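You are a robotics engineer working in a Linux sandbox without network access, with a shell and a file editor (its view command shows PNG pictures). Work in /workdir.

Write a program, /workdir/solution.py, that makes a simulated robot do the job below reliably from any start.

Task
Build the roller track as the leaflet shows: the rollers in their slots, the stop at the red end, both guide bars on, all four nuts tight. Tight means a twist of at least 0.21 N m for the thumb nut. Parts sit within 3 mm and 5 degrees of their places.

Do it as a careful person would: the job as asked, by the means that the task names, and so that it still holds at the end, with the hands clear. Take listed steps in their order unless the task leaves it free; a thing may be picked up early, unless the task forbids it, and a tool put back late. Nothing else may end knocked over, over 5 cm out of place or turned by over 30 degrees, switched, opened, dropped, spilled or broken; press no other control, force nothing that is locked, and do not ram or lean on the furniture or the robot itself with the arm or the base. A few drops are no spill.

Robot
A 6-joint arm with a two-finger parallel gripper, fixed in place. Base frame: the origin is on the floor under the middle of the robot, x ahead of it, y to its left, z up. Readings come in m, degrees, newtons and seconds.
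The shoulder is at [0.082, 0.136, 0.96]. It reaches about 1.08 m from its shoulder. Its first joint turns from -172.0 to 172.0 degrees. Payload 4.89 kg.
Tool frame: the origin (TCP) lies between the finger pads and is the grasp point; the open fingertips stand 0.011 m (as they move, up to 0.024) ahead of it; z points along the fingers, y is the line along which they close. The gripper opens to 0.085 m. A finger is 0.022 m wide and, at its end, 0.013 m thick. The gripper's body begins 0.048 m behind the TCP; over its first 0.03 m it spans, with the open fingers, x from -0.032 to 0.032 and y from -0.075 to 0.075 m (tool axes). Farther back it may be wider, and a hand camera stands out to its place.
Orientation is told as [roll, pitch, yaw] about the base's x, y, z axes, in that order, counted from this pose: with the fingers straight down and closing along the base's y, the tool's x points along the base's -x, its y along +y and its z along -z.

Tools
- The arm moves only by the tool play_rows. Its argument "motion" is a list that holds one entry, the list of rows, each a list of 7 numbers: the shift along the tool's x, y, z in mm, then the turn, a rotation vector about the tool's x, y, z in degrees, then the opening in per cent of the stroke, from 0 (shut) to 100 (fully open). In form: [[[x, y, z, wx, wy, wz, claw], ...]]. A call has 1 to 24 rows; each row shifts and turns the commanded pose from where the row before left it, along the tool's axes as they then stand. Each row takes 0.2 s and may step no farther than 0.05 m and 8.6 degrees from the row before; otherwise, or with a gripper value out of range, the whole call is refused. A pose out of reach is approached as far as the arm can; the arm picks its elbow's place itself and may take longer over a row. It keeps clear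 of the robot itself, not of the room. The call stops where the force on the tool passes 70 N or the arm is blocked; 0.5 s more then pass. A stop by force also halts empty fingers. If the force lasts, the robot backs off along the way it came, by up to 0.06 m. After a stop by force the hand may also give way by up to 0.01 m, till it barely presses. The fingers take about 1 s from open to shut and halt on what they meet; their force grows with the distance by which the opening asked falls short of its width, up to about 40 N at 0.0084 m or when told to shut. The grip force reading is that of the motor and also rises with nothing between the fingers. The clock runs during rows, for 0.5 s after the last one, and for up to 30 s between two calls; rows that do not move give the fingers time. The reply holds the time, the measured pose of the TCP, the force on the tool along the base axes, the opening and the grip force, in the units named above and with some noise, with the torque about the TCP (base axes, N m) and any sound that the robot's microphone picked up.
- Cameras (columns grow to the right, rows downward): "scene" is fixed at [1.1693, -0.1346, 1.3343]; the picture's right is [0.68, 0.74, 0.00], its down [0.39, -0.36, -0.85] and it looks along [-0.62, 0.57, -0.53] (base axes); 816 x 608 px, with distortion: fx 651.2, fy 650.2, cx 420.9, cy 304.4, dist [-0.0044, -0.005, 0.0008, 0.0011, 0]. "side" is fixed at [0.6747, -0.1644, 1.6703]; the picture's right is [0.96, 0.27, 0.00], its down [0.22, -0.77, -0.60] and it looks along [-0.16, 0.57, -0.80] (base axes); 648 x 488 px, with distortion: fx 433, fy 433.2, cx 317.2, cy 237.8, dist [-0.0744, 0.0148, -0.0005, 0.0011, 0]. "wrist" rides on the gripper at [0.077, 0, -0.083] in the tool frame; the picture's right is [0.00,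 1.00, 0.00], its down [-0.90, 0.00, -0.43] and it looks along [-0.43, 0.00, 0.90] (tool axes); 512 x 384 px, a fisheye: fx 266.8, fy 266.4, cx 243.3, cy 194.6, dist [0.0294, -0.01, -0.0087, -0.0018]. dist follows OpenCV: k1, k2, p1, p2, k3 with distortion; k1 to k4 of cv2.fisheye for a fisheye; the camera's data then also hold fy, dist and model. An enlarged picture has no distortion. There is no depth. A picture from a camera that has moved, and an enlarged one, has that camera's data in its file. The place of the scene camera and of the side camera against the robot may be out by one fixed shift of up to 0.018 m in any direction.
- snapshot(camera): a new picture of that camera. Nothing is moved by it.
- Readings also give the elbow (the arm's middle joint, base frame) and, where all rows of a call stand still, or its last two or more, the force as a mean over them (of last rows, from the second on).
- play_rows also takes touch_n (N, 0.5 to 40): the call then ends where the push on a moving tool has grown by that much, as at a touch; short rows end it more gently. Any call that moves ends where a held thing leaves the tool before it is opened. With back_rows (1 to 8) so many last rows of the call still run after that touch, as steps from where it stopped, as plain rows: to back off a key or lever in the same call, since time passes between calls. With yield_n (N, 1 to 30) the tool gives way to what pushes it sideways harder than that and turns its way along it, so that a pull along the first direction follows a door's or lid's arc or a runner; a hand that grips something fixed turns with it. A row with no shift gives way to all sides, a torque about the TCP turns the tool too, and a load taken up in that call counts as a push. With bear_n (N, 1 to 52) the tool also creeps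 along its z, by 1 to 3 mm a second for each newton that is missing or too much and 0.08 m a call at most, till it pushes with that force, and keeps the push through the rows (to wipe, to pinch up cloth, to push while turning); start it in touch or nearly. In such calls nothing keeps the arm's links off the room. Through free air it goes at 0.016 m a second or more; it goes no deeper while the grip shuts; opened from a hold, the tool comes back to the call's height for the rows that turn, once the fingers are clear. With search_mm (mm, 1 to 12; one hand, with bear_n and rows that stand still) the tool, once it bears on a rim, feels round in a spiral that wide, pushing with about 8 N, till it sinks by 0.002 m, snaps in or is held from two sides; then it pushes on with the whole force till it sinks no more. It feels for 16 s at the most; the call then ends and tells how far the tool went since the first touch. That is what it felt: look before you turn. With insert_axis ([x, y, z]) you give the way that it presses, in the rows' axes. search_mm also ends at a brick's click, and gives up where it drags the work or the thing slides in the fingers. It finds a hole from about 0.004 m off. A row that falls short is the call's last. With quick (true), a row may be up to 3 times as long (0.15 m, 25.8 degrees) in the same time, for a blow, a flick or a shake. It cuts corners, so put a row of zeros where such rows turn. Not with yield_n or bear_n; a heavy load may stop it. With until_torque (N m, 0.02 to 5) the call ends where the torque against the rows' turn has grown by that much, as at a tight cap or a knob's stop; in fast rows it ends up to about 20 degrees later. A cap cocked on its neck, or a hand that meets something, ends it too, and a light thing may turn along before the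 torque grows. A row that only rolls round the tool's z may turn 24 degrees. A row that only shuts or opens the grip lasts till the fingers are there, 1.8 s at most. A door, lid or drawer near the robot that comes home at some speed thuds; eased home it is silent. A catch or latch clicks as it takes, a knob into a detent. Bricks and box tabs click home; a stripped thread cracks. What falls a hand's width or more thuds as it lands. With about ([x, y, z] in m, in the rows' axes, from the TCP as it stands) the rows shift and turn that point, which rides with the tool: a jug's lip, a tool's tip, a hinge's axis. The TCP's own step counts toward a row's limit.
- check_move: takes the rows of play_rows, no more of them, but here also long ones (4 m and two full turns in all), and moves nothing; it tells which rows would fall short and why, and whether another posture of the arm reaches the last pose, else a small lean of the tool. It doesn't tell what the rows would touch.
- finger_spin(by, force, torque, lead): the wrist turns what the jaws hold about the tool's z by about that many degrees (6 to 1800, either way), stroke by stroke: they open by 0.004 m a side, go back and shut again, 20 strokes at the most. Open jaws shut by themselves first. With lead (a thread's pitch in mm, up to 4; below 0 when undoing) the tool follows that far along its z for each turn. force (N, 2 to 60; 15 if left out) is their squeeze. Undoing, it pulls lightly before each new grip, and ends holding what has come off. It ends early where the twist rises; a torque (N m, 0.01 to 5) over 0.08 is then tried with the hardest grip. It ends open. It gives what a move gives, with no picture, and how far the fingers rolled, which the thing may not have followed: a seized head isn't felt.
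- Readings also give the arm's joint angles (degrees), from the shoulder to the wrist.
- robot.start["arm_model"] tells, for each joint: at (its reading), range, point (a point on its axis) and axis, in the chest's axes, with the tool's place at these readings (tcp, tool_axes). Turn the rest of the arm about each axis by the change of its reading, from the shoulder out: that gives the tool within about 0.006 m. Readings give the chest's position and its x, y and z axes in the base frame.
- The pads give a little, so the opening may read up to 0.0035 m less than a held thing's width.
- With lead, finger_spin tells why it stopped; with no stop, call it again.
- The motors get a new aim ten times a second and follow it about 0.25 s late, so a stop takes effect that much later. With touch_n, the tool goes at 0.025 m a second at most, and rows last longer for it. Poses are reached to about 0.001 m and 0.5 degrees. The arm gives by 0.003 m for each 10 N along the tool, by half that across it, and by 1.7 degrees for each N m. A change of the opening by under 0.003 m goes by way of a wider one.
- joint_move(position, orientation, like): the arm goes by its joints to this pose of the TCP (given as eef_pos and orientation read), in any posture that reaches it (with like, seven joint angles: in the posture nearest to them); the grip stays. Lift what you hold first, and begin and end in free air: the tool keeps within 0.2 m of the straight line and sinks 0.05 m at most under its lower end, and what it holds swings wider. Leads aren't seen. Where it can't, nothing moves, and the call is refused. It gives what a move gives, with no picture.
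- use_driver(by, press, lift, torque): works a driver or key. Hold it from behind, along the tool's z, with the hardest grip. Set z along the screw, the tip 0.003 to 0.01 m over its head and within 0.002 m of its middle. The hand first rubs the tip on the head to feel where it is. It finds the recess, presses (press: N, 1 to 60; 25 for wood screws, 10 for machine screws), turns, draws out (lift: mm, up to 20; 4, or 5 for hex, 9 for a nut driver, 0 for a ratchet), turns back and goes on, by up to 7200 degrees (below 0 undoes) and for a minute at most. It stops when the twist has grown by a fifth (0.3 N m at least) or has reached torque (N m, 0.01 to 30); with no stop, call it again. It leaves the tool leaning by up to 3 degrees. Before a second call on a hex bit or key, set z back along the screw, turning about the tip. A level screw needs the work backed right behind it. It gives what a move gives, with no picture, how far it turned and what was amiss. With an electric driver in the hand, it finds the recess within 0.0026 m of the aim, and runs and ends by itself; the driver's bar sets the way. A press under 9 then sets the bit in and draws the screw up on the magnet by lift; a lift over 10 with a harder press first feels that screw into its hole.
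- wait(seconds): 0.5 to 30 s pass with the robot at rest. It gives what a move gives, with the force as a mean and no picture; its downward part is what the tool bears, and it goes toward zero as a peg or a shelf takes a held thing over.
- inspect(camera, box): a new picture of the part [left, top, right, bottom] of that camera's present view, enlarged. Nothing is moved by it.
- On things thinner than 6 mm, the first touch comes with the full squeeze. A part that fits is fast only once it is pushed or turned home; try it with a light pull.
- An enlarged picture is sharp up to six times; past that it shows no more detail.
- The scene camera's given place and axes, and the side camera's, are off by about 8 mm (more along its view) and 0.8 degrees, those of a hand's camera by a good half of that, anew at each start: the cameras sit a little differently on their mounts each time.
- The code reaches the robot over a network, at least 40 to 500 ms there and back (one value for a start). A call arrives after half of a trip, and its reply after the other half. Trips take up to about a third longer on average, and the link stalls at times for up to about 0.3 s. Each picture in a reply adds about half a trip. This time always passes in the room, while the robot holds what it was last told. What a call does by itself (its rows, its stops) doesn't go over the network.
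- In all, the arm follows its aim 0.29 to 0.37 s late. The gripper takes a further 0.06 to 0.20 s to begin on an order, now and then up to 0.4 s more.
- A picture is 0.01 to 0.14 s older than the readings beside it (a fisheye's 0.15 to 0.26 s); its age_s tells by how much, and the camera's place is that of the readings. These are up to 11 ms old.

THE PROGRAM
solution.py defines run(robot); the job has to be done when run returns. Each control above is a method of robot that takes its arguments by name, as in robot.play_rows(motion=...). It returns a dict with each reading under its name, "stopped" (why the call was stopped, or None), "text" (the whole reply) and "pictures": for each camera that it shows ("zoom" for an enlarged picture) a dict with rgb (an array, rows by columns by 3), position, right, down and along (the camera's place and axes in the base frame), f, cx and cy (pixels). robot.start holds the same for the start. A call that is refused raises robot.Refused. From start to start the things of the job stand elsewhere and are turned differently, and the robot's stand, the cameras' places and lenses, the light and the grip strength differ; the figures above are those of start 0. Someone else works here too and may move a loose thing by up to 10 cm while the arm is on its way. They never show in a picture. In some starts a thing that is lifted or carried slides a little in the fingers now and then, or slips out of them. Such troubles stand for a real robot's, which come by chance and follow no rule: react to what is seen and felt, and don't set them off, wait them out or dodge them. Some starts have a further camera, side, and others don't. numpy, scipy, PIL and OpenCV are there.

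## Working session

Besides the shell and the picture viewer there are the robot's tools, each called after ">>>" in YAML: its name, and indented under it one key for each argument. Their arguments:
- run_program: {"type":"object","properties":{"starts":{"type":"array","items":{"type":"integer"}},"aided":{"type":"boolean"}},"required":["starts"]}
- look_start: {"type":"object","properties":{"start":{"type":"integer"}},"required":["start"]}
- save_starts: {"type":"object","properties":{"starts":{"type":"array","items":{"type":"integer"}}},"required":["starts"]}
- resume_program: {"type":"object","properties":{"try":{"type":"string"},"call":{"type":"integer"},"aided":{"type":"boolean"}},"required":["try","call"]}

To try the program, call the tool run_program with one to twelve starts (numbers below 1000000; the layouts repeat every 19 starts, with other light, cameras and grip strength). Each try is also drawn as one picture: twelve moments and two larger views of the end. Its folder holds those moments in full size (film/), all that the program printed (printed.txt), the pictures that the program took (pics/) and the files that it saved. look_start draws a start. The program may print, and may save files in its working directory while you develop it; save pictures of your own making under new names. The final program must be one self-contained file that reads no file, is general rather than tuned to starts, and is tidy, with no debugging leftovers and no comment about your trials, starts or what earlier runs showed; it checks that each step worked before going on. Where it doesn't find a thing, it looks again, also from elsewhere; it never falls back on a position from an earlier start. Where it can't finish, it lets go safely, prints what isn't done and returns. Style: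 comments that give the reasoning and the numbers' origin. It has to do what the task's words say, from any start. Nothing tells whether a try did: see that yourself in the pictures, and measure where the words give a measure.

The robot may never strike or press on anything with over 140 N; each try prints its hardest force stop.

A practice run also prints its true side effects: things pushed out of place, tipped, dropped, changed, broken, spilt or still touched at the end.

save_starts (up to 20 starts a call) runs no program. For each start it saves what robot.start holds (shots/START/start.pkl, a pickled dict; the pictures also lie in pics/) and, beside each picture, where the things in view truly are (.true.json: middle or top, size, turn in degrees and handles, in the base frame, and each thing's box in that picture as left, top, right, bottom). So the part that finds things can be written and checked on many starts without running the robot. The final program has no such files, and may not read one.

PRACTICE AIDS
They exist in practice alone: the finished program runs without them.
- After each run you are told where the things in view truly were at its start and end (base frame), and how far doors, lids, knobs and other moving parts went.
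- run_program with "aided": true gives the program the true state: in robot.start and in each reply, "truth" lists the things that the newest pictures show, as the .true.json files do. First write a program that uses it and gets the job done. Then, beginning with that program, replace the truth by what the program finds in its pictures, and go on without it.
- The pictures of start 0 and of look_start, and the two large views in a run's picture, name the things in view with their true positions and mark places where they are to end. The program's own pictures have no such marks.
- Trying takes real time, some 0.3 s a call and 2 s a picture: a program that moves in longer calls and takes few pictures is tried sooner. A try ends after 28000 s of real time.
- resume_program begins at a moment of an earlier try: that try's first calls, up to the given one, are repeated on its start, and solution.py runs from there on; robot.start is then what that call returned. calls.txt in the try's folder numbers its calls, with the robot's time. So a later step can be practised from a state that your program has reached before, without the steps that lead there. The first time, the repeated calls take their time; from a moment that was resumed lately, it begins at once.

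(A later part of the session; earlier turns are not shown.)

```bash
cd /workdir && cat src/25_parts.py src/40_room.py
```

```text
# ---------------------------------------------------------------------------- the parts

@dataclass(eq=False)
class Kind:
    """A kind of part. Its axes: origin in its middle, x along it, z up."""
    name: str
    colour: str
    body: np.ndarray  # the convex body of that colour
    half: np.ndarray  # half its whole length, width and height
    tips: float  # how high over its middle the fingertips are to grip it
    grips: tuple  # where along it it may be gripped, the best first
    pitch: float  # how far the hand may lean along it,
    roll: float  # and across it
    entry: float = 0.0  # how far above its place it is still clear of the frame


ROLLER = Kind("roller", "blue", cylinder(12.5 * MM, 73 * MM, 0), np.array([98, 12.5, 12.5]) * MM,
              -7 * MM, (0, 20 * MM, 40 * MM, 55 * MM), 30, 16, 25 * MM)
STOP = Kind("end stop", "red", rounded_box((78, 7.9, 21), 1.8) * MM, np.array([98, 8, 21]) * MM,
            -2 * MM, (0, 20 * MM, 40 * MM), 30, 24, 17 * MM)
# The fingers must come down between two rollers, which lie 45 mm apart.
BAR = Kind("guide bar", "yellow", box((-200, 200), (-10, 10), (-8, 8)) * MM, np.array([200, 10, 8]) * MM,
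           -5 * MM, (67.5 * MM, 112.5 * MM), 0, 8, 33 * MM)
# A nut is as dark as the frame and the fingers, so it is known by the brass ring in its top.
NUT = Kind("thumb nut", "brass", cylinder(4.5 * MM, 0, 2) + 9 * MM * UP, np.array([14, 14, 9]) * MM,
           -4 * MM, (0,), 50, 0, 11 * MM)
# A part that has fallen may lie on its side. Its axes then still have z up.
TIPPED = {STOP: Kind("end stop", "red", STOP.body[:, [0, 2, 1]], STOP.half[[0, 2, 1]], 1 * MM, (0,), 0, 0),
          BAR: Kind("guide bar", "yellow", BAR.body[:, [0, 2, 1]], BAR.half[[0, 2, 1]],
                    3 * MM, (0, 40 * MM, 80 * MM), 0, 0),
          NUT: Kind("thumb nut", "black", cylinder(13.3 * MM, 9 * MM, 0), NUT.half[::-1], -5 * MM, (0,), 15, 0)}


def strips(view, colour, height, length, width):
    """Straight strips of this colour, taken to lie at this height."""
    labels, count = ndimage.label(view.colours[colour])
    found = []
    for label in np.flatnonzero(np.bincount(labels.ravel())[1:] > 120) + 1:
        pixels = np.argwhere(labels == label)[:, ::-1]
        points = view.at_height(pixels[::1 + len(pixels) // 3000], height)[:, :2]
        points = points[np.linalg.norm(points - view.camera.p[:2], axis=1) < 2.5]
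        enough = max(40, len(points) // 6)
        while len(points) > enough:  # parts that touch make one patch: peel them off in turn
            best = np.zeros(len(points), bool)
            for angle in range(0, 180, 2):
                across = points @ level(angle)[:2]
                order = np.sort(across)
                start = order[np.argmax(np.searchsorted(order, order + width) - np.arange(len(order)))]
                if np.sum((across >= start) & (across < start + width)) > best.sum():
                    best = (across >= start) & (across < start + width)
            middle = points[best].mean(axis=0)
            axis = np.linalg.svd(points[best] - middle, full_matrices=False)[2][0]
            along, across = (points - middle) @ axis, (points - middle) @ [-axis[1], axis[0]]
            low, high = np.percentile(along[best], [0.3, 99.7])
            if 0.4 * length < high - low < 1.5 * length and across[best].std() > 3.5 * MM:
                middle += axis * (low + high) / 2
                found.append(Pose([*middle, height], turn(UP, heading(axis))))
            points = points[~best & (np.abs(across) > 0.7 * width)]
    return found


def rings(view, height):
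    """Small brass spots at this height in the middle of a grey disc that stands out dark."""
    labels, count = ndimage.label(widened(view.colours["brass"], 1))
    light = view.balanced.mean(axis=2)
    circle = cylinder(1.0, 0, 2)[None, :32]
    found = []
    for label, window in enumerate(ndimage.find_objects(labels), 1):
        pixels = np.argwhere(labels[window] == label)[:, ::-1] + [window[1].start, window[0].start]
        points = view.at_height(pixels, height)
        middle = points.mean(axis=0)
        if not 2 * MM < np.linalg.norm(points - middle, axis=1).max() < 11 * MM:
            continue
        disc, beyond = (view.project(middle + circle * radius * MM) for radius in (9.5, 24))
        darkest, dark = np.percentile(sample(light, disc), [15, 85])
        if (sample(view.colours["grey"] * 1.0, disc).mean() > 0.85 and darkest > 0.5 * dark
                and np.mean(sample(light, beyond) > 1.15 * dark) > 0.4):
            found.append(middle)
    return found


def black_spots(view, height, known):
    """Black things of a nut's size at this height, outside the mask of the known ones."""
    labels, count = ndimage.label(ndimage.binary_opening(view.colours["black"] & ~known, iterations=2))
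    found = []
    for label in range(1, count + 1):
        points = view.at_height(np.argwhere(labels == label)[:, ::-1], height)
        deviation = np.linalg.svd(points - points.mean(axis=0), compute_uv=False) / np.sqrt(len(points))
        if 3.5 * MM < deviation[1] and deviation[0] < 13 * MM:  # a nut gives 5 to 10 mm
            found.append(Pose(points.mean(axis=0), np.eye(3)))
    return found


def sight(view, kind, height):
    """Rough poses of the parts of this kind in a view, if their middles lie at this height."""
    if kind is NUT:
        return [Pose(top - NUT.half[2] * UP, np.eye(3)) for top in rings(view, height + NUT.half[2])]
    return strips(view, kind.colour, height, 2 * kind.body[:, 0].max(), 2.6 * kind.half[1:].max())


def outline_points(view, kind, pose):
    """Points on the rim of the part's colour near where it should be, to a fraction of a pixel."""
    mask = view.colours[kind.colour]
    labels, _ = ndimage.label(mask)
    touched = np.bincount(labels[view.cover(pose(kind.body))], minlength=1)
    touched[0] = 0
    mask = ndimage.binary_fill_holes(np.isin(labels, np.flatnonzero(touched > 0.1 * touched.max())))
    rim = mask & ~ndimage.binary_erosion(mask, border_value=1) & ~widened(view.hidden, 4)
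    rim &= view.cover(pose(kind.body + np.sign(kind.body) * [30 * MM, 10 * MM, 0]))
    pixels = np.argwhere(rim)[:, ::-1].astype(float)
    pixels = pixels[view.inside(pixels, 5)]
    pixels = pixels[::1 + len(pixels) // 500]
    if len(pixels) < 20:
        return np.zeros((0, 2))
    # A mask's rim depends on the colours beside it; the steepest change across it does not.
    soft = cv2.GaussianBlur(mask.astype(np.float32), (0, 0), 2.0)
    outward = -unit(sample(np.dstack(np.gradient(soft)[::-1]), pixels[None])[0])
    steps = np.arange(-2.5, 4.1, 0.5)
    profile = sample(view.balanced, pixels[:, None] + outward[:, None] * steps[:, None])
    profile -= 0.8 * profile.mean(axis=2, keepdims=True)  # grey edges near by must not draw it off
    change = np.linalg.norm(np.gradient(profile, axis=1), axis=2)
    weight = np.maximum(change - 0.7 * change.max(axis=1, keepdims=True), 0) + 1e-6
    return pixels + outward * (weight @ steps / weight.sum(axis=1))[:, None]


def outline_misses(view, flat, kind, pose):
    """How far (mm) the rays through the flattened points pass outside the part's colour."""
    rays = unit(np.column_stack([flat, np.ones(len(flat))]))
    if kind is ROLLER:  # its blue ends at the black caps, on the side that faces the camera
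        eye, rays = pose.local(view.camera.p), rays @ view.camera.R.T @ pose.R
        half, radius = kind.body.max(axis=0)[:2]
        slant = np.linalg.norm(rays[:, 1:], axis=1)
        nearest = -(rays[:, 1:] @ eye[1:]) / slant ** 2
        aside = np.linalg.norm(eye[1:] + nearest[:, None] * rays[:, 1:], axis=1)
        met = nearest - np.sqrt(np.maximum(radius ** 2 - aside ** 2, (0.3 * radius) ** 2)) / slant
        return np.maximum(aside - radius, (np.abs(eye[0] + met * rays[:, 0]) - half) * slant) / MM
    seen = view.camera.local(pose(kind.body))
    ring = cv2.convexHull((seen[:, :2] / np.maximum(seen[:, 2:], 5 * MM)).astype(np.float32),
                          returnPoints=False)[:, 0]
    start = seen[ring]
    normals = unit(np.cross(np.roll(start, -1, axis=0), start))  # of the planes through the rim
    return np.max(rays @ normals.T, axis=1) * np.linalg.norm(seen.mean(axis=0)) / MM


def fit_part(kind, views, guess, spread):
    """The pose whose outline lies best on the part's in all the views, and its mean miss (mm).

    spread says how far (mm, degrees) the part may be from the guess along its own axes.
    Where no pose fits, it gives None for the pose.
    """
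    def misses(step, scale):
        pose = guess.nudged(step[:6])
        # A view's points share their errors, so each view counts as about ten measurements.
        found = [soften(outline_misses(view, flat, kind, pose) - step[6], scale) * np.sqrt(10 / len(flat))
                 for view, flat in outlines]
        return np.concatenate(found + [0.2 * step / spread])

    outlines = [(view, view.flatten(outline_points(view, kind, guess))) for view in views]
    if min(len(flat) for _, flat in outlines) < 20:
        return None, np.inf
    spread = np.array([*spread, 0.15])  # blur makes the whole outline a little fat or thin
    # Only the ends tell the place along the part, and only from near by: try a range first.
    slides = [np.array([x, 0, 0, 0, 0, 0, 0.0]) for x in np.linspace(-2, 2, 17) * spread[0]]
    fits = []
    for step in sorted(slides, key=lambda step: np.sum(misses(step, 3.0)[:-7] ** 2))[:2]:
        for scale in (3.0, 1.0, 0.4):
            result = least_squares(misses, step, args=(scale,), max_nfev=25, x_scale=spread)
            step = result.x
        fits.append((result.cost, len(fits), step))
    pose, misfit = guess.nudged(min(fits)[2][:6]), 0.0
    for view, flat in outlines:
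        place = view.cover(pose(kind.body)) & ~view.hidden
        miss = np.abs(outline_misses(view, flat, kind, pose))
        if place.sum() < 100 or view.colours[kind.colour][place].mean() < 0.6 or np.median(miss) > 1.5:
            return None, np.inf
        misfit += np.minimum(miss, 2.0).mean() / len(outlines)
    return pose, misfit


def slide_to_hole(view, bar):
    """The bar slid along itself so that a hole lies where this view shows one, or None.

    Its ends are too far apart for one close picture, and the holes are what has to fit.
    """
    nearest = np.sign(bar.local(view.camera.p)[0]) * STUD_X
    xs, ys = np.meshgrid(nearest + np.arange(-30, 30, 0.25) * MM, np.arange(-7, 7.1, 0.25) * MM)
    points = bar(np.dstack([xs, ys, np.full_like(xs, BAR.half[2])]))
    pixels, seen = view.project(points), view.sees(points)
    colour = sample(view.balanced, pixels)
    yellow = colour[..., 1] - colour[..., 2]  # low in the hole's shade and in what shows through it
    labels, count = ndimage.label(seen & (yellow < 0.6 * np.median(yellow[seen]))) if seen.any() else (0, 0)
    for label in range(1, count + 1):
        low, high = xs[labels == label].min(), xs[labels == label].max()
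        if 6 * MM < high - low < 9.5 * MM and np.ptp(ys[labels == label]) < 10 * MM:
            return bar.shifted(((low + high) / 2 - nearest) * bar.R[:, 0])
    return None


def slide_to_ring(view, nut):
    """The nut slid across itself so that its brass ring lies where this view shows it, or None."""
    step = 0.15 * MM
    xs, ys = np.meshgrid(*[np.arange(-110, 111) * step] * 2)
    colour = np.log(sample(view.balanced, view.project(nut(np.dstack([xs, ys, 0 * xs + NUT.half[2]])))) + 6)
    brass = np.clip((colour[..., 0] - colour[..., 2]) / 0.4, 0, 1)
    radius = np.hypot(xs, ys)[65:-65, 65:-65] / MM
    # The bore shows more or less of its brass wall, so only the ring's outer rim is matched.
    ring, beyond = (3.3 < radius) & (radius < 4.5), (4.5 <= radius) & (radius < 6.5)
    match = cv2.matchTemplate(brass, (ring / ring.sum() - beyond / beyond.sum()).astype(np.float32), cv2.TM_CCORR)
    _, best, _, at = cv2.minMaxLoc(match)
    nut = Pose(nut([*(np.array(at) - 65) * step, 0]), nut.R)
    top = view.project(nut(NUT.body * [2, 2, 1]))[None]  # the yellow of a bar is not ringed in grey
    log("ring", best, float(sample(view.colours["grey"] * 1.0, top).mean()))  # DEV
    return nut if best > 0.3 and sample(view.colours["grey"] * 1.0, top).mean() > 0.5 else None


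def measure(kind, views, guess, spread):
    """The pose of a part that is known to lie near the guess, or None."""
    if kind is NUT:
        return slide_to_ring(views[-1], guess)
    part, _ = fit_part(kind, views, guess, spread)
    return slide_to_hole(views[-1], part) if kind is BAR and part is not None else part


def on_ray(view, pose, height):
    """The level pose at this height that shows at the same spot of the view."""
    return Pose(view.at_height(view.project(pose.p), height), turn(UP, heading(pose.R[:, 0])))


def upright_nut(views, rough, bench):
    """The nut whose ring both views show, at the height where their rays meet, or None."""
    rays = []
    for view in views:
        seen = [nut for nut in sight(view, NUT, rough.p[2]) if np.linalg.norm(nut.p - rough.p) < 35 * MM]
        nut = seen and slide_to_ring(view, min(seen, key=lambda nut: np.linalg.norm(nut.p - rough.p)))
        if not nut:
            return None
        rays.append(unit(nut(NUT.half[2] * UP) - view.camera.p))
    baseline = views[1].camera.p - views[0].camera.p
    distance = np.linalg.lstsq(np.column_stack([rays[0], -rays[1]]), baseline, rcond=None)[0][0]
    if views[0].camera.p[2] + distance * rays[0][2] < bench + 2 * NUT.half[2] + 3.5 * MM:
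        distance = (bench + 2 * NUT.half[2] - views[0].camera.p[2]) / rays[0][2]
    return Pose(views[0].camera.p + distance * rays[0] - NUT.half[2] * UP, rough.R)


def study(kind, views, rough, bench):
    """How a loose part lies, from two views: its kind as it lies and its pose, or None.

    It is tried upright and on its side, on the bench and on top of other things.
    """
    if kind is NUT:
        nut = upright_nut(views, rough, bench)
        if nut is not None:
            return kind, nut
        trials = [(TIPPED[kind], rise, yaw) for rise in (0, 0.04) for yaw in (0, 45, 90, 135)]
    else:
        trials = [(lying, rise, 0) for rise in (8 * MM * (kind is ROLLER), 0.025, 0.045)
                  for lying in (kind, TIPPED.get(kind)) if lying]
    best, least = None, 1.0
    for lying, rise, yaw in trials:
        guess = on_ray(views[0], rough, bench + lying.half[2] + rise).nudged([0, 0, 0, 0, 0, yaw])
        roll = 0.01 if kind in (ROLLER, NUT) else 3
        part, misfit = fit_part(lying, views, guess, [8, 5, 8, roll, 4, 25 if kind is NUT else 5])
        log("  trial", lying is kind, rise, yaw, misfit)  # DEV
        if misfit < least:
            best, least = (lying, part), misfit
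        if least < 0.3 and kind is not NUT:  # the outline is no sharper than that
            break
    if best is not None and best[1].p[2] < bench + best[0].half[2] + 2.5 * MM:
        return best[0], on_ray(views[0], best[1], bench + best[0].half[2])
    return best


def squared(kind, held):
    """A part's pose in the tool's axes once the flat pads have centred and straightened it."""
    side = np.array([0.0, np.sign(held.R[1, 1]), 0.0])
    R = held.R if kind is NUT else turn(swing(held.R[:, 1], side), 1.0) @ held.R
    return Pose(held.p * [1, 0, 1], R)


def apart(kind, one, other):
    """How far two sightings are apart; a long part may be seen only in part."""
    along, across, _ = np.abs(one.local(other.p))
    return np.hypot(max(0.0, along - 0.5 * kind.half[0] * (kind is BAR)), across)


def same_part(kind, one, other):
    along, across, _ = np.abs(one.local(other.p))
    return along < 1.2 * kind.half[0] and across < 1.6 * kind.half[1:].max()
# ---------------------------------------------------------------------------- what is in the way

LEAFLET_SIZE, LEAFLET_LEAN = np.array([0.42, 0.297]), 26.0  # an A3 sheet on a stand


def grid(xs, ys, z, spacing):
    """Points all over a level rectangle."""
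    lines = [np.linspace(low, high, 2 + int((high - low) / spacing)) for low, high in (xs, ys)]
    return box(*lines, (z,))


def on_sheet(sheet, eye, rays):
    """How far inside the leaflet's rim these rays from the eye meet its plane."""
    eye, rays = sheet.local(eye), rays @ sheet.R
    met = eye[:2] - rays[:, :2] * eye[2] / np.minimum(rays[:, 2:], -0.01)
    return np.min(LEAFLET_SIZE / 2 - np.abs(met), axis=1)


def find_leaflet(views, frame):
    """The pose of the sheet that best covers the paper in the views, or None where none does."""
    def sheet(x):
        foot = frame.nudged([x[0], x[1], 0, 0, 0, x[2]]).nudged([0, 0, 0, 90 - LEAFLET_LEAN, 0, 0])
        return foot.nudged([0, LEAFLET_SIZE[1] / 2 / MM, 0, 0, 0, 0])

    def covered(x, blur):
        depth = np.concatenate([on_sheet(sheet(x), view.camera.p, ray) for view, ray in zip(views, rays)])
        return 0.5 + 0.5 * np.tanh(depth / blur)

    rays, paper = [], []
    for view in views:
        mask = ndimage.binary_opening(view.colours["paper"], iterations=2)
        pixels = np.argwhere(~view.hidden[::4, ::4])[:, ::-1] * 4
        rays.append(view.rays(pixels))
        paper.append(ndimage.binary_fill_holes(widened(mask, 1))[pixels[:, 1], pixels[:, 0]])
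    paper, x = np.concatenate(paper), [0.0, 300.0, 0.0]  # it is sought behind the frame
    for blur in (60 * MM, 20 * MM, 6 * MM):
        x = least_squares(lambda x: covered(x, blur) - paper, x).x
    inside = covered(x, MM) > 0.5
    return sheet(x) if inside.sum() > 200 and paper[inside].mean() > 0.4 else None


def find_bench_end(view, frame):
    """Where along the frame the bench's colour gives way to the wall's, beyond the plain end."""
    xs = np.arange(-0.8, -0.4, 2 * MM)
    points = frame(box(xs, np.arange(-0.1, 0.35, 5 * MM), (0,)).reshape(len(xs), -1, 3))
    colour = np.log(sample(view.balanced, view.project(points)) + 6)
    hue, seen = colour[..., 2] - colour[..., 0], view.sees(points)
    steps = np.abs(hue[:-4] - hue[4:]) > 0.04
    both = seen[:-4] & seen[4:]
    across = np.sum(steps & both, axis=1) / np.maximum(both.sum(axis=1), 30)
    return xs[2 + np.argmax(across)]  # only the bench's end runs right across


def top_of(kind, pose):
    """Points all over the top of the box round a part."""
    corners = pose(box(*np.outer(kind.half, (-1, 1))))
    flat = Pose(pose.p, turn(UP, heading(pose.R[:, 0])))
    high = flat.local(corners).max(axis=0)
    return flat(grid((-high[0], high[0]), (-high[1], high[1]), high[2], 4 * MM))


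def clearance(points, opening):
    """The gap between the hand and points in the tool's axes; negative where they are inside.

    Each block of the hand reaches back without end, which covers its way in as well.
    """
    inner, tip = opening / 2 / MM, tip_reach(opening) / MM
    blocks = np.array([(-11, 11, inner, inner + 13, tip),  # x from, x to, y from, y to, z to
                       (-19, 19, 0, inner + 38, tip - 32),  # the fingers' links, found by touch
                       (-19, 19, 0, 72, -36),  # their knuckles
                       (-41, 41, 0, 45, -45),  # the palm
                       (-62, 0, 0, 28, -62),  # the plug at the side
                       (0, 108, 0, 20, -66)]) * MM  # the camera
    x, y, z = points[:, :1], np.abs(points[:, 1:2]), points[:, 2:]
    gaps = [blocks[:, 0] - x, x - blocks[:, 1], blocks[:, 2] - y, y - blocks[:, 3], z - blocks[:, 4]]
    return np.max(gaps, axis=0).min(initial=1.0)


@dataclass
class Grasp:
    tool: Pose
    opening: float
    cost: float


def grasps(kind, part, bench):
    """The ways to grip a part, the plainest first."""
    found = []
    width = 2 * kind.half[1]
    yaws = range(0, 360, 15) if kind is NUT else (0, 180)
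    pitches = [pitch for pitch in range(-15, 51, 5) if abs(pitch) <= kind.pitch]  # below 0 the camera dips
    rolls = [roll for roll in range(-24, 25, 8) if abs(roll) <= kind.roll]
    # The camera stands on the tool's +x side, and there a bar's nearer hole is to be.
    shifts = [(side * grip, rank) for rank, grip in enumerate(kind.grips)
              for side in ((-1,) if kind is BAR or grip == 0 else (-1, 1))]
    for yaw, pitch, roll, (shift, rank), gap in itertools.product(yaws, pitches, rolls, shifts, (6, 3)):
        R = part.R @ turn(UP, yaw) @ FINGERS_DOWN @ turn((0, 1, 0), pitch) @ turn((1, 0, 0), roll)
        opening = width + 2 * gap * MM + (kind is STOP) * kind.half[2] * np.sin(np.radians(abs(roll)))
        # The tool's axis passes through the middle of what the pads hold: a roller's axle.
        pivot = 0.0 if kind is ROLLER else (kind.half[2] + kind.tips) / 2
        along = part.R @ turn(UP, yaw)[:, 0] * shift
        tips = part([0, 0, pivot]) + along + (pivot - kind.tips) / np.cos(np.radians(pitch)) * R[:, 2]
        lowest = tips[2] - abs(R[2, 0]) * FINGER_HALF_WIDTH - abs(R[2, 1]) * (opening / 2 + FINGER_THICKNESS)
        short = max(0.0, bench + 2.5 * MM - lowest) / -R[2, 2]
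        if short < (3.5 * MM if kind is ROLLER else 12 * MM):
            cost = rank + abs(pitch) / 6 + abs(roll) / 3 + (6 - gap) / 2 + short / MM / 2
            found.append(Grasp(Pose(tips - (tip_reach(opening) + short) * R[:, 2], R), opening, cost))
    return sorted(found, key=lambda grasp: grasp.cost)
```

```bash
cd /workdir && cat src/50_bench.py src/55_pick.py
```

```text
# ---------------------------------------------------------------------------- knowing the bench

CARRY_HEIGHT = 0.15  # of the TCP over the bench: a held part clears the nuts on their studs
LANE = np.array([[-0.3, -0.1], [0.45, 0.09]])  # over the frame, clear of the leaflet and the wall
# Place along the frame, height, yaw and lean: both ends from near by with the hand turned both
# ways give the frame's direction; the high and the leaned views give the camera's tilt.
CALIBRATION_VIEWS = [(0, 0.34, 0, 0), (0, 0.34, -90, -15), (-0.12, 0.18, -90, 0), (0.1, 0.18, -90, 0),
                     (0.1, 0.24, 0, -15), (-0.1, 0.24, 0, -15),
                     (-0.1, 0.18, 90, 0), (0.12, 0.18, 90, 0), (0, 0.34, 90, -15)]
# The spots that a survey looks at, and the hand's yaw there.
STATIONS = [(0.40, 0.0, -45), (0.30, 0.28, -15), (0.0, 0.2, 0), (-0.30, 0.28, 25), (-0.40, 0.0, 45), (0, -0.02, 0)]


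def log(*words):  # DEV
    with open("log.txt", "a") as file:  # DEV
        print(*[np.round(w, 2) if isinstance(w, (float, np.ndarray)) else w for w in words], file=file)  # DEV


def show(pose):  # DEV
    return "None" if pose is None else f"{np.round(pose.p / MM, 1).tolist()} {np.round(Rotation.from_matrix(pose.R).as_euler('xyz', degrees=True), 1).tolist()}".replace(",", "")  # DEV


@dataclass
class Load:
    kind: Kind
    held: Pose  # its pose in the tool's axes


class Explorer:
    """Moves the hand about the bench, and finds the frame, the parts and what is in the way."""

    def __init__(self, robot):
        self.robot, self.arm = robot, Arm(robot)
        self.frame = self.leaflet = self.bench_end = None
        self.views = []  # those of the last survey
        self.loose = {}  # for each kind, the rough poses of the parts not yet built in
        self.built = []  # (kind, place)
        self.bumps = np.zeros((0, 3))  # where the fingers met something that was not seen
        self.load = None  # what is in the hand

    def place(self, x, y, z, yaw):
        return Pose(self.frame([x, y, z]), self.frame.R @ turn(UP, yaw))

    def aloft(self, pose):
        """The pose backed off along the fingers to the carrying height."""
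        rise = max(0.0, self.frame.p[2] + CARRY_HEIGHT - pose.p[2])
        return self.arm.within_reach(pose.shifted(pose.R[:, 2] * rise / pose.R[2, 2]))

    def into_lane(self, pose):
        """The way from a pose to the lane."""
        x, y, z = self.frame.local(pose.p)
        way = [np.clip([x, y], *LANE)]
        if self.load is not None and self.load.kind is NUT:  # it could fall between the rollers
            beyond = np.sign(x) * max(abs(way[0][0]), RAIL_HALF_LENGTH + 25 * MM)
            way = [(way[0][0], 0.125)] if y > 0 else [(beyond, y), (beyond, 0.125)]
        return [self.arm.within_reach(Pose(self.frame([*spot, z]), pose.R)) for spot in way]

    def travel(self, target):
        """Goes up, along the lane, where alone the hand turns, and down to the target."""
        start, end = self.aloft(self.arm.pose), self.aloft(target)
        turned = Rotation.from_matrix(start.R.T @ end.R).magnitude()
        nearby = np.linalg.norm(end.p - start.p) < 0.09 and turned < 0.3
        way = [] if nearby else self.into_lane(start) + self.into_lane(end)[::-1]
        self.arm.move(start, *way, end, target)

    def viewpoint(self, point, height, yaw, slant):
        """Whence the camera sees a point in the frame's axes; yaw 0 looks across the frame."""
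        pose = self.arm.vantage(self.frame(point), height, heading(self.frame.R[:, 1]) + yaw, slant)
        return self.arm.within_reach(pose)

    def look_at(self, point, height, yaw, slant):
        self.travel(self.viewpoint(point, height, yaw, slant))
        return self.arm.picture()

    def search_frame(self):
        """Looks where the scene camera shows red and yellow, then all round."""
        arm = self.arm
        picture = self.robot.start["pictures"]["scene"]
        scene = View(picture, np.median(picture["rgb"], axis=(0, 1)) / np.median(picture["rgb"]))
        points = scene.at_height(np.argwhere(scene.colours["red"] | scene.colours["yellow"])[:, ::-1],
                                 BENCH_HEIGHT) - arm.shoulder
        points = points[np.linalg.norm(points, axis=1) < 1.0]
        hint = heading(np.median(points, axis=0) if len(points) else arm.pose.p)
        for aside in (0, 25, -25, 50, -50, 75, -75):
            spot = np.array([*arm.shoulder[:2], BENCH_HEIGHT]) + 0.55 * level(hint + aside)
            pose = arm.vantage(spot, 0.42, hint + aside, slant=12)
            arm.move(arm.pose.raised(max(0.0, pose.p[2] - arm.pose.p[2])), pose)
            self.frame = spot_frame(arm.picture())
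            if self.frame is not None:
                view = self.look_at([0, 0, 0], 0.34, 0, 10)
                self.frame = spot_frame(view)
            if self.frame is not None:
                bays = self.frame(box((-0.11, -0.06, 0.06, 0.11), (-0.04, 0.04), (0,)))
                tint = np.median(sample(view.rgb, view.project(bays)[None])[0], axis=0)
                arm.tint = tint / tint[1]
                return
        raise Failure("the track's frame was not found")

    def feel_bench_height(self):
        """Touches the red cross piece, which the frame holds at a known height."""
        x, _, top = CROSS_PIECES[-1]
        self.arm.grip(0.0)
        above = Pose(self.frame([x, 0, top + 0.05]), tool_axes(heading(self.frame.R[:, 1])))
        self.travel(above)
        if not self.arm.feel(above.raised(-0.06), 3):
            raise Failure("the frame is not where it was seen")
        return self.arm.pose.p[2] - tip_reach(0.0) - top

    def find_frame(self):
        arm = self.arm
        for _ in range(3):
            self.search_frame()
            across, views = heading(self.frame.R[:, 1]), []
            for x, height, yaw, lean in CALIBRATION_VIEWS:
                arm.move(arm.vantage(self.frame([x, 0, 0]), height, across + yaw, 0, lean))
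                self.robot.wait(seconds=0.5)  # the last joint creeps after a turn
                views.append(arm.close_up(arm.pose([0, 0, 0.5]), 170))
            bench = self.feel_bench_height()
            self.frame, arm.mount, agreement = calibrate(views, self.frame, bench)
            arm.grip(FULL_OPENING)
            log("frame", show(self.frame), "mount", show(arm.mount), agreement)  # DEV
            import pickle  # DEV
            pickle.dump((self.frame.p, self.frame.R, arm.mount.p, arm.mount.R, arm.tint, arm.lens.p, arm.lens.R), open("state.pkl", "wb"))  # DEV
            if agreement > 0.45:
                return
            arm.mount = ORIGIN
        raise Failure("the frame could not be measured")

    def sightings(self, view, kind, closely=False):
        """The loose parts of a kind in a view: not drawn ones, built-in ones or the frame's own."""
        def taken_for(pose, place):  # a higher thing shows on the same ray
            aside = np.abs(place.local(on_ray(view, pose, place.p[2]).p)[:2])
            parallel = kind is NUT or abs(pose.R[:, 0] @ place.R[:, 0]) > 0.99
            return parallel and np.all(aside < kind.half[:2] + [0, 2 * MM])

        fixed = [place for other, place in self.built if other is kind]
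        if kind is STOP:
            fixed.append(self.place(SLOT_X[-1], 0, SLOT_FLOOR / 2, 90))
        found = sight(view, kind, self.frame.p[2] + (20 * MM if kind is ROLLER else kind.half[2]))
        if kind is NUT and closely:  # on its side a nut shows no ring
            spots = black_spots(view, self.frame.p[2] + kind.half[2], self.frame_cover(view))
            found += [spot for spot in spots if not any(same_part(kind, spot, nut) for nut in found)]
        found = [pose for pose in found if not any(taken_for(pose, place) for place in fixed)
                 and np.linalg.norm(pose.p - self.arm.shoulder) < 1.2]
        if self.leaflet is None:
            return found
        return [pose for pose in found
                if on_sheet(self.leaflet, view.camera.p, unit(pose.p - view.camera.p)[None]) < 0]

    def frame_cover(self, view):
        mask = np.zeros(view.hidden.shape, np.uint8)
        rails = [(-RAIL_HALF_LENGTH, RAIL_HALF_LENGTH, y - RAIL_HALF_WIDTH, y + RAIL_HALF_WIDTH, RAIL_TOP)
                 for y in (-RAIL_Y, RAIL_Y)]
        for face in rails + frame_boxes()[1]:
            view.paint(mask, self.frame(box(face[:2], face[2:4], (0, face[4]))))
        return widened(mask, 2)

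    def survey(self):
        """Looks over the whole bench for the loose parts and for what stands in the way."""
        self.arm.grip(FULL_OPENING)
        self.views = [self.look_at([x, y, 0], 0.36, yaw, 22) for x, y, yaw in STATIONS]
        self.leaflet = find_leaflet(self.views[1:4], self.frame)
        self.bench_end = find_bench_end(self.views[4], self.frame)
        self.bumps = np.zeros((0, 3))
        for kind in (ROLLER, STOP, BAR, NUT):
            found = [(np.linalg.norm(pose.p - view.camera.p), pose)
                     for view in self.views for pose in self.sightings(view, kind)]
            self.loose[kind] = []
            for _, pose in sorted(found, key=lambda entry: entry[0]):  # the nearest view is best
                if not any(same_part(kind, pose, other) for other in self.loose[kind]):
                    self.loose[kind].append(pose)
        log("survey", [len(v) for v in self.loose.values()], "end", self.bench_end, self.leaflet and show(self.frame.inverse() @ self.leaflet))  # DEV

    def close_search(self, kind):
        """Goes over the bench from near by, the middle first, and gives what may be such a part."""
        spots = box(np.arange(-0.44, 0.7, 0.22), (-0.1, 0.12, 0.32), (0,))
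        for spot in sorted(spots, key=lambda spot: np.linalg.norm(spot - [0.1, 0.1, 0])):
            obstacles = self.fixtures()
            for height, yaw in itertools.product((0.26, 0.36), (0, -60, 60)):
                pose = self.viewpoint(spot, height, yaw, 10)
                if self.arm.reaches(pose) and clearance(pose.local(obstacles), FULL_OPENING) > 25 * MM:
                    self.arm.grip(FULL_OPENING)
                    self.travel(pose)
                    seen = self.sightings(self.arm.picture(), kind, closely=True)
                    yield from (part for part in seen if np.linalg.norm(part.p - self.frame(spot)) < 0.2)
                    break

    def candidates(self, kind, place):
        """Where a part of this kind may lie: the known places, then what further looks show."""
        def rank(pose):  # what lies in the frame is in the way; the outer bar makes room
            x, y, _ = np.abs(self.frame.local(pose.p))
            if x < RAIL_HALF_LENGTH + 20 * MM and y < RAIL_Y + RAIL_HALF_WIDTH:
                return -1.0
            return -y if kind is BAR else np.linalg.norm(pose.p - place.p)

        for look in range(3):
            if look:
                self.survey()
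            while self.loose[kind]:
                yield self.loose[kind].pop(int(np.argmin([rank(pose) for pose in self.loose[kind]])))
            if look:
                yield from self.close_search(kind)

    def fixtures(self):
        """Points on top of the frame and what is built in, and on the wall and the leaflet."""
        teeth, crosses = frame_boxes()
        points = [self.frame(grid(face[:2], face[2:4], face[4], 4 * MM)) for face in teeth + crosses]
        points += [self.frame(box((-STUD_X, STUD_X), (-RAIL_Y, RAIL_Y), (STUD_TOP,))), self.bumps]
        points += [top_of(*entry) for entry in self.built]
        wall = grid((0, 0.4), (-0.3, 0.6), self.bench_end - 12 * MM, 10 * MM)  # it is 15 mm behind
        points.append(self.frame(wall[:, ::-1]))
        if self.leaflet is not None:
            points.append(self.leaflet(grid(*np.outer(LEAFLET_SIZE / 2, (-1, 1)), 0, 10 * MM)))
        return np.vstack(points)

    def obstacles(self, kind, part, view=None):
        """Points on top of all that stands round a part; with a view, also of the loose parts."""
        points = [self.fixtures()]
        if view is not None:
            known = np.zeros(view.hidden.shape, np.uint8)
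            for other, pose in [(kind, part), *self.built]:
                view.paint(known, pose(other.body * 1.05))
            for other in (ROLLER, STOP, BAR):
                mask = ndimage.binary_erosion(view.colours[other.colour]) & ~widened(known, 4)
                pixels = np.argwhere(mask[::3, ::3])[:, ::-1] * 3
                middle = part.p[2] if kind is other is ROLLER else self.frame.p[2] + other.half[2]
                points.append(view.at_height(pixels, middle) + other.half[2] * UP)
            points += [nut(NUT.body * [3, 3, 1]) for nut in self.sightings(view, NUT)
                       if not same_part(NUT, nut, on_ray(view, part, nut.p[2]))]
        points = np.vstack(points)
        return points[np.linalg.norm(points[:, :2] - part.p[:2], axis=1) < 0.25]

    def is_bare(self, points):
        """Whether the last survey showed nothing but the bench at these points."""
        shown = np.zeros(len(points), bool)
        for view in self.views:
            shown |= sample(view.colours["bare"] * 1.0, view.project(points)[None])[0] > 0.9
        return shown.all()
# ---------------------------------------------------------------------------- picking up

class Picker(Explorer):
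    """Picks up loose parts, and sets them down again."""

    def plan(self, kind, part, obstacles, roomy=1 * MM):
        """The plainest grasp that the arm reaches with room round the hand, or None."""
        best, least = None, np.inf
        for grasp in grasps(kind, part, self.frame.p[2]):
            if grasp.cost >= least:
                break
            if self.arm.reaches(grasp.tool) and self.arm.reaches(grasp.tool.nudged([0, 0, -55, 0, 0, 0])):
                gap = clearance(grasp.tool.local(obstacles), grasp.opening)
                turned = Rotation.from_matrix(self.arm.pose.R.T @ grasp.tool.R).magnitude()
                cost = grasp.cost + max(0.0, 5 - gap / MM) + 0.3 * turned
                cost += max(0.0, 2 - self.arm.posture(grasp.tool)[2] / 0.02)
                if gap > roomy and cost < least:
                    best, least = grasp, cost
        return best

    def locate(self, kind, rough):
        """Goes over a part; gives its kind as it lies, its pose and a picture, or None."""
        arm = self.arm
        for _ in range(3):
            grasp = self.plan(kind, rough, self.obstacles(kind, rough), roomy=-1.0)
            if grasp is None:
                return None
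            self.travel(self.aloft(grasp.tool))
            arm.grip(60 * MM)
            view = arm.picture()
            seen = self.sightings(view, kind, closely=True)
            found = min(seen, key=lambda pose: apart(kind, pose, rough), default=None)
            if found is None or apart(kind, found, rough) > 0.13:  # it may be 0.1 m from where it was
                return None
            if kind is BAR and same_part(kind, found, rough):  # one end is out of the picture
                found = found.shifted(found.local(rough.p)[0] * found.R[:, 0])
            rough, moved = found, apart(kind, found, rough) > 25 * MM
            if moved:
                continue
            # A second picture from the side where there is room tells its height.
            side = np.sign(arm.pose.local(self.frame.p)[1])
            arm.move(arm.within_reach(arm.pose.nudged([0, 70 * side, 0, 0, 0, 0])))
            lying, part = study(kind, [view, arm.picture()], found, self.frame.p[2]) or (None, None)
            log("locate", kind.name, lying is kind, show(self.frame.inverse() @ found), show(part and self.frame.inverse() @ part))  # DEV
            if part is None or any(np.linalg.norm(part.p - place.p) < 8 * MM for _, place in self.built):
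                return None
            return lying, lying is BAR and slide_to_hole(view, part) or part, view
        return None

    def pick(self, kind, part, view):
        """Picks up a part, or makes room round it; says if the hand holds it."""
        arm, obstacles = self.arm, self.obstacles(kind, part, view)
        grasp = self.plan(kind, part, obstacles)
        if grasp is None:
            self.drag(kind, part, obstacles)
            return False
        # It may have been moved meanwhile, and a near picture is more exact.
        arm.grip(grasp.opening)
        self.travel(grasp.tool.nudged([0, 0, -55, 0, 0, 0]))
        near = measure(kind, [view, self.close_up(kind, part)], part, [3, 3, 0.5, 0.01, 0.5, 3])
        log("near", show(near and self.frame.inverse() @ near), "grasp", show(part.inverse() @ grasp.tool), grasp.opening / MM)  # DEV
        if near is None or apart(kind, near, part) > 6 * MM:
            return False
        if not self.take(kind, near @ part.inverse() @ grasp.tool, grasp.opening):
            return False
        self.load = Load(kind, squared(kind, arm.pose.inverse() @ near))
        arm.back_off(55 * MM)
        log("lifted", show(self.load.held), arm.width / MM, arm.reply["finger_force"])  # DEV
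        return True

    def fetch(self, kind, place):
        """Gets a part of this kind into the hand, the right way up."""
        for rough in self.candidates(kind, place):
            for _ in range(5):
                located = self.locate(kind, rough)
                if located is None:
                    break
                lying, rough, view = located
                if not self.pick(lying, rough, view):
                    continue
                self.loose[kind] = [pose for pose in self.loose[kind] if not same_part(kind, pose, rough)]
                # Only on the bench is a nut sure to have stood level.
                if lying is kind and (kind is not NUT or rough.p[2] < self.frame.p[2] + kind.half[2] + MM):
                    return
                rough = self.set_down()
        raise Failure(f"no loose {kind.name} was found that could be picked up")

    def close_up(self, kind, part):
        return self.arm.close_up(part([0, 0, kind.half[2]]), 45) if kind is NUT else \
            self.arm.close_up(self.arm.pose([0.02, 0, 0.05]), 180)

    def take(self, kind, tool, opening):
        """Lowers the fingers round a part and shuts them; says if they hold it."""
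        arm = self.arm
        arm.settle(tool.nudged([0, 0, -35, 0, 0, 0]), 0.6 * MM)
        touched = arm.feel(tool, 4)
        short = -tool.local(arm.pose.p)[2]
        log("take: miss", tool.local(arm.pose.p) / MM, arm.force, arm.reply["stopped"] and "touched")  # DEV
        if short > 3.5 * MM:
            sides = box((-5 * MM, 5 * MM), (-1, 1), (tip_reach(opening),))
            sides[:, 1] *= (opening + FINGER_THICKNESS) / 2
            self.bumps = np.vstack([self.bumps, arm.pose(sides)])
        else:
            arm.settle(tool.nudged([0, 0, -max(0.0, short / MM + 0.5) * touched, 0, 0, 0]), 0.6 * MM)
            arm.grip(0.0)
            if self.holds(kind):
                return True
            log("empty", arm.width / MM)  # DEV
            arm.grip(opening)
        arm.move(tool.nudged([0, 0, -55, 0, 0, 0]), stride=15 * MM)
        return False

    def holds(self, kind):
        """The pads give, so the opening reads up to 3.5 mm less than the part is wide."""
        return -5.5 * MM < self.arm.width - 2 * kind.half[1] < 2 * MM

    def release(self):
        self.arm.grip(2 * self.load.kind.half[1] + 6 * MM)
        self.load = None
        self.arm.back_off(60 * MM)

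    def landing(self):
        """The nearest bare spot to set the load down: its pose there, and the tool's."""
        kind, held = self.load.kind, self.load.held
        # A part on its side is leaned past the point where it tips over, at 33 and 39 degrees.
        leans = {TIPPED[NUT]: [(0, -50), (0, 50)], TIPPED[BAR]: [(-48, 0), (48, 0)]}.get(kind, [(0, 0)])
        margin = np.outer(kind.half[:2] + [8 * MM, 24 * MM], (-1, 1))  # for the fingers
        footprint, fixtures = grid(*margin, 0, 6 * MM), self.fixtures()
        spots = self.frame(grid((-0.4, 0.4), (0.14, 0.3), 0, 15 * MM))
        for spot in sorted(spots, key=lambda spot: np.linalg.norm(spot - self.arm.pose.p)):
            for yaw, (roll, pitch) in itertools.product((0, 180, 90, 270), leans):
                rest = Pose(spot, self.frame.R @ turn(UP, yaw))
                part = rest.nudged([0, 0, 0, roll, pitch, 0])
                body = cylinder(14 * MM, 9 * MM, 2) if kind is NUT else kind.body
                tool = part.raised(spot[2] - part(body)[:, 2].min()) @ held.inverse()
                if (tool.R[2, 0] > -0.3 and self.arm.reaches(tool) and self.is_bare(rest(footprint))
                        and clearance(tool.local(fixtures), 2 * kind.half[1] + 10 * MM) > 15 * MM):
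                    return rest.raised(kind.half[2]), tool
        raise Failure(f"there is no room to set a {kind.name} down")

    def set_down(self):
        """Lays the load on the bench so that it comes to rest upright; gives where."""
        rest, tool = self.landing()
        log("SET DOWN", show(self.frame.inverse() @ rest), show(self.frame.inverse() @ tool))  # DEV
        self.travel(tool.raised(0.02))
        self.arm.feel(tool.raised(-0.01), 3)
        self.arm.move(self.arm.pose.raised(2 * MM))  # the lower finger sinks as it opens
        self.release()
        return rest

    def drag(self, kind, part, obstacles):
        """Slides a part that has no room for the fingers into the open, by pressing on its top."""
        arm, top = self.arm, top_of(kind, part)
        ways = [level(heading(part.R[:, 1]) + angle) for angle in range(0, 360, 30 if kind is NUT else 180)]
        tall = obstacles[obstacles[:, 2] > top[:, 2].max() + 10 * MM]
        for distance, way in itertools.product(np.arange(10, 61, 5) * MM, ways):
            shift = way * (distance + 8 * MM)  # the pads give before the part follows
            gaps = np.abs(part.shifted(shift).local(tall)[:, :2]) - kind.half[:2]
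            grasp = self.plan(kind, part.shifted(way * distance), obstacles, roomy=4 * MM)
            if grasp is None or gaps.max(axis=1).min(initial=1.0) < 5 * MM:
                continue
            # The shut fingers are narrowest along the tool's x.
            for aside, yaw in itertools.product((0, 4 * MM, 8 * MM), (0, 180)):
                tool = Pose([*part.p[:2], top[:, 2].max() + tip_reach(0.0)] + aside * way,
                            tool_axes(heading(way) + yaw))
                if arm.reaches(tool.raised(0.03)) and clearance(tool.local(obstacles), 0.0) > 2 * MM:
                    arm.grip(0.0)
                    self.travel(tool.raised(0.05))
                    arm.settle(tool.raised(0.035), 0.6 * MM)
                    if arm.feel(tool.raised(-4 * MM), 3):
                        arm.play(arm.steps([arm.pose.shifted(shift)], 4 * MM), bear_n=8)
                    log("drag", shift @ self.frame.R / MM, (arm.pose.p - tool.p) @ self.frame.R / MM, arm.force, arm.reply["text"][:300])  # DEV
                    arm.move(arm.pose.raised(0.05), stride=15 * MM)
                    return
```

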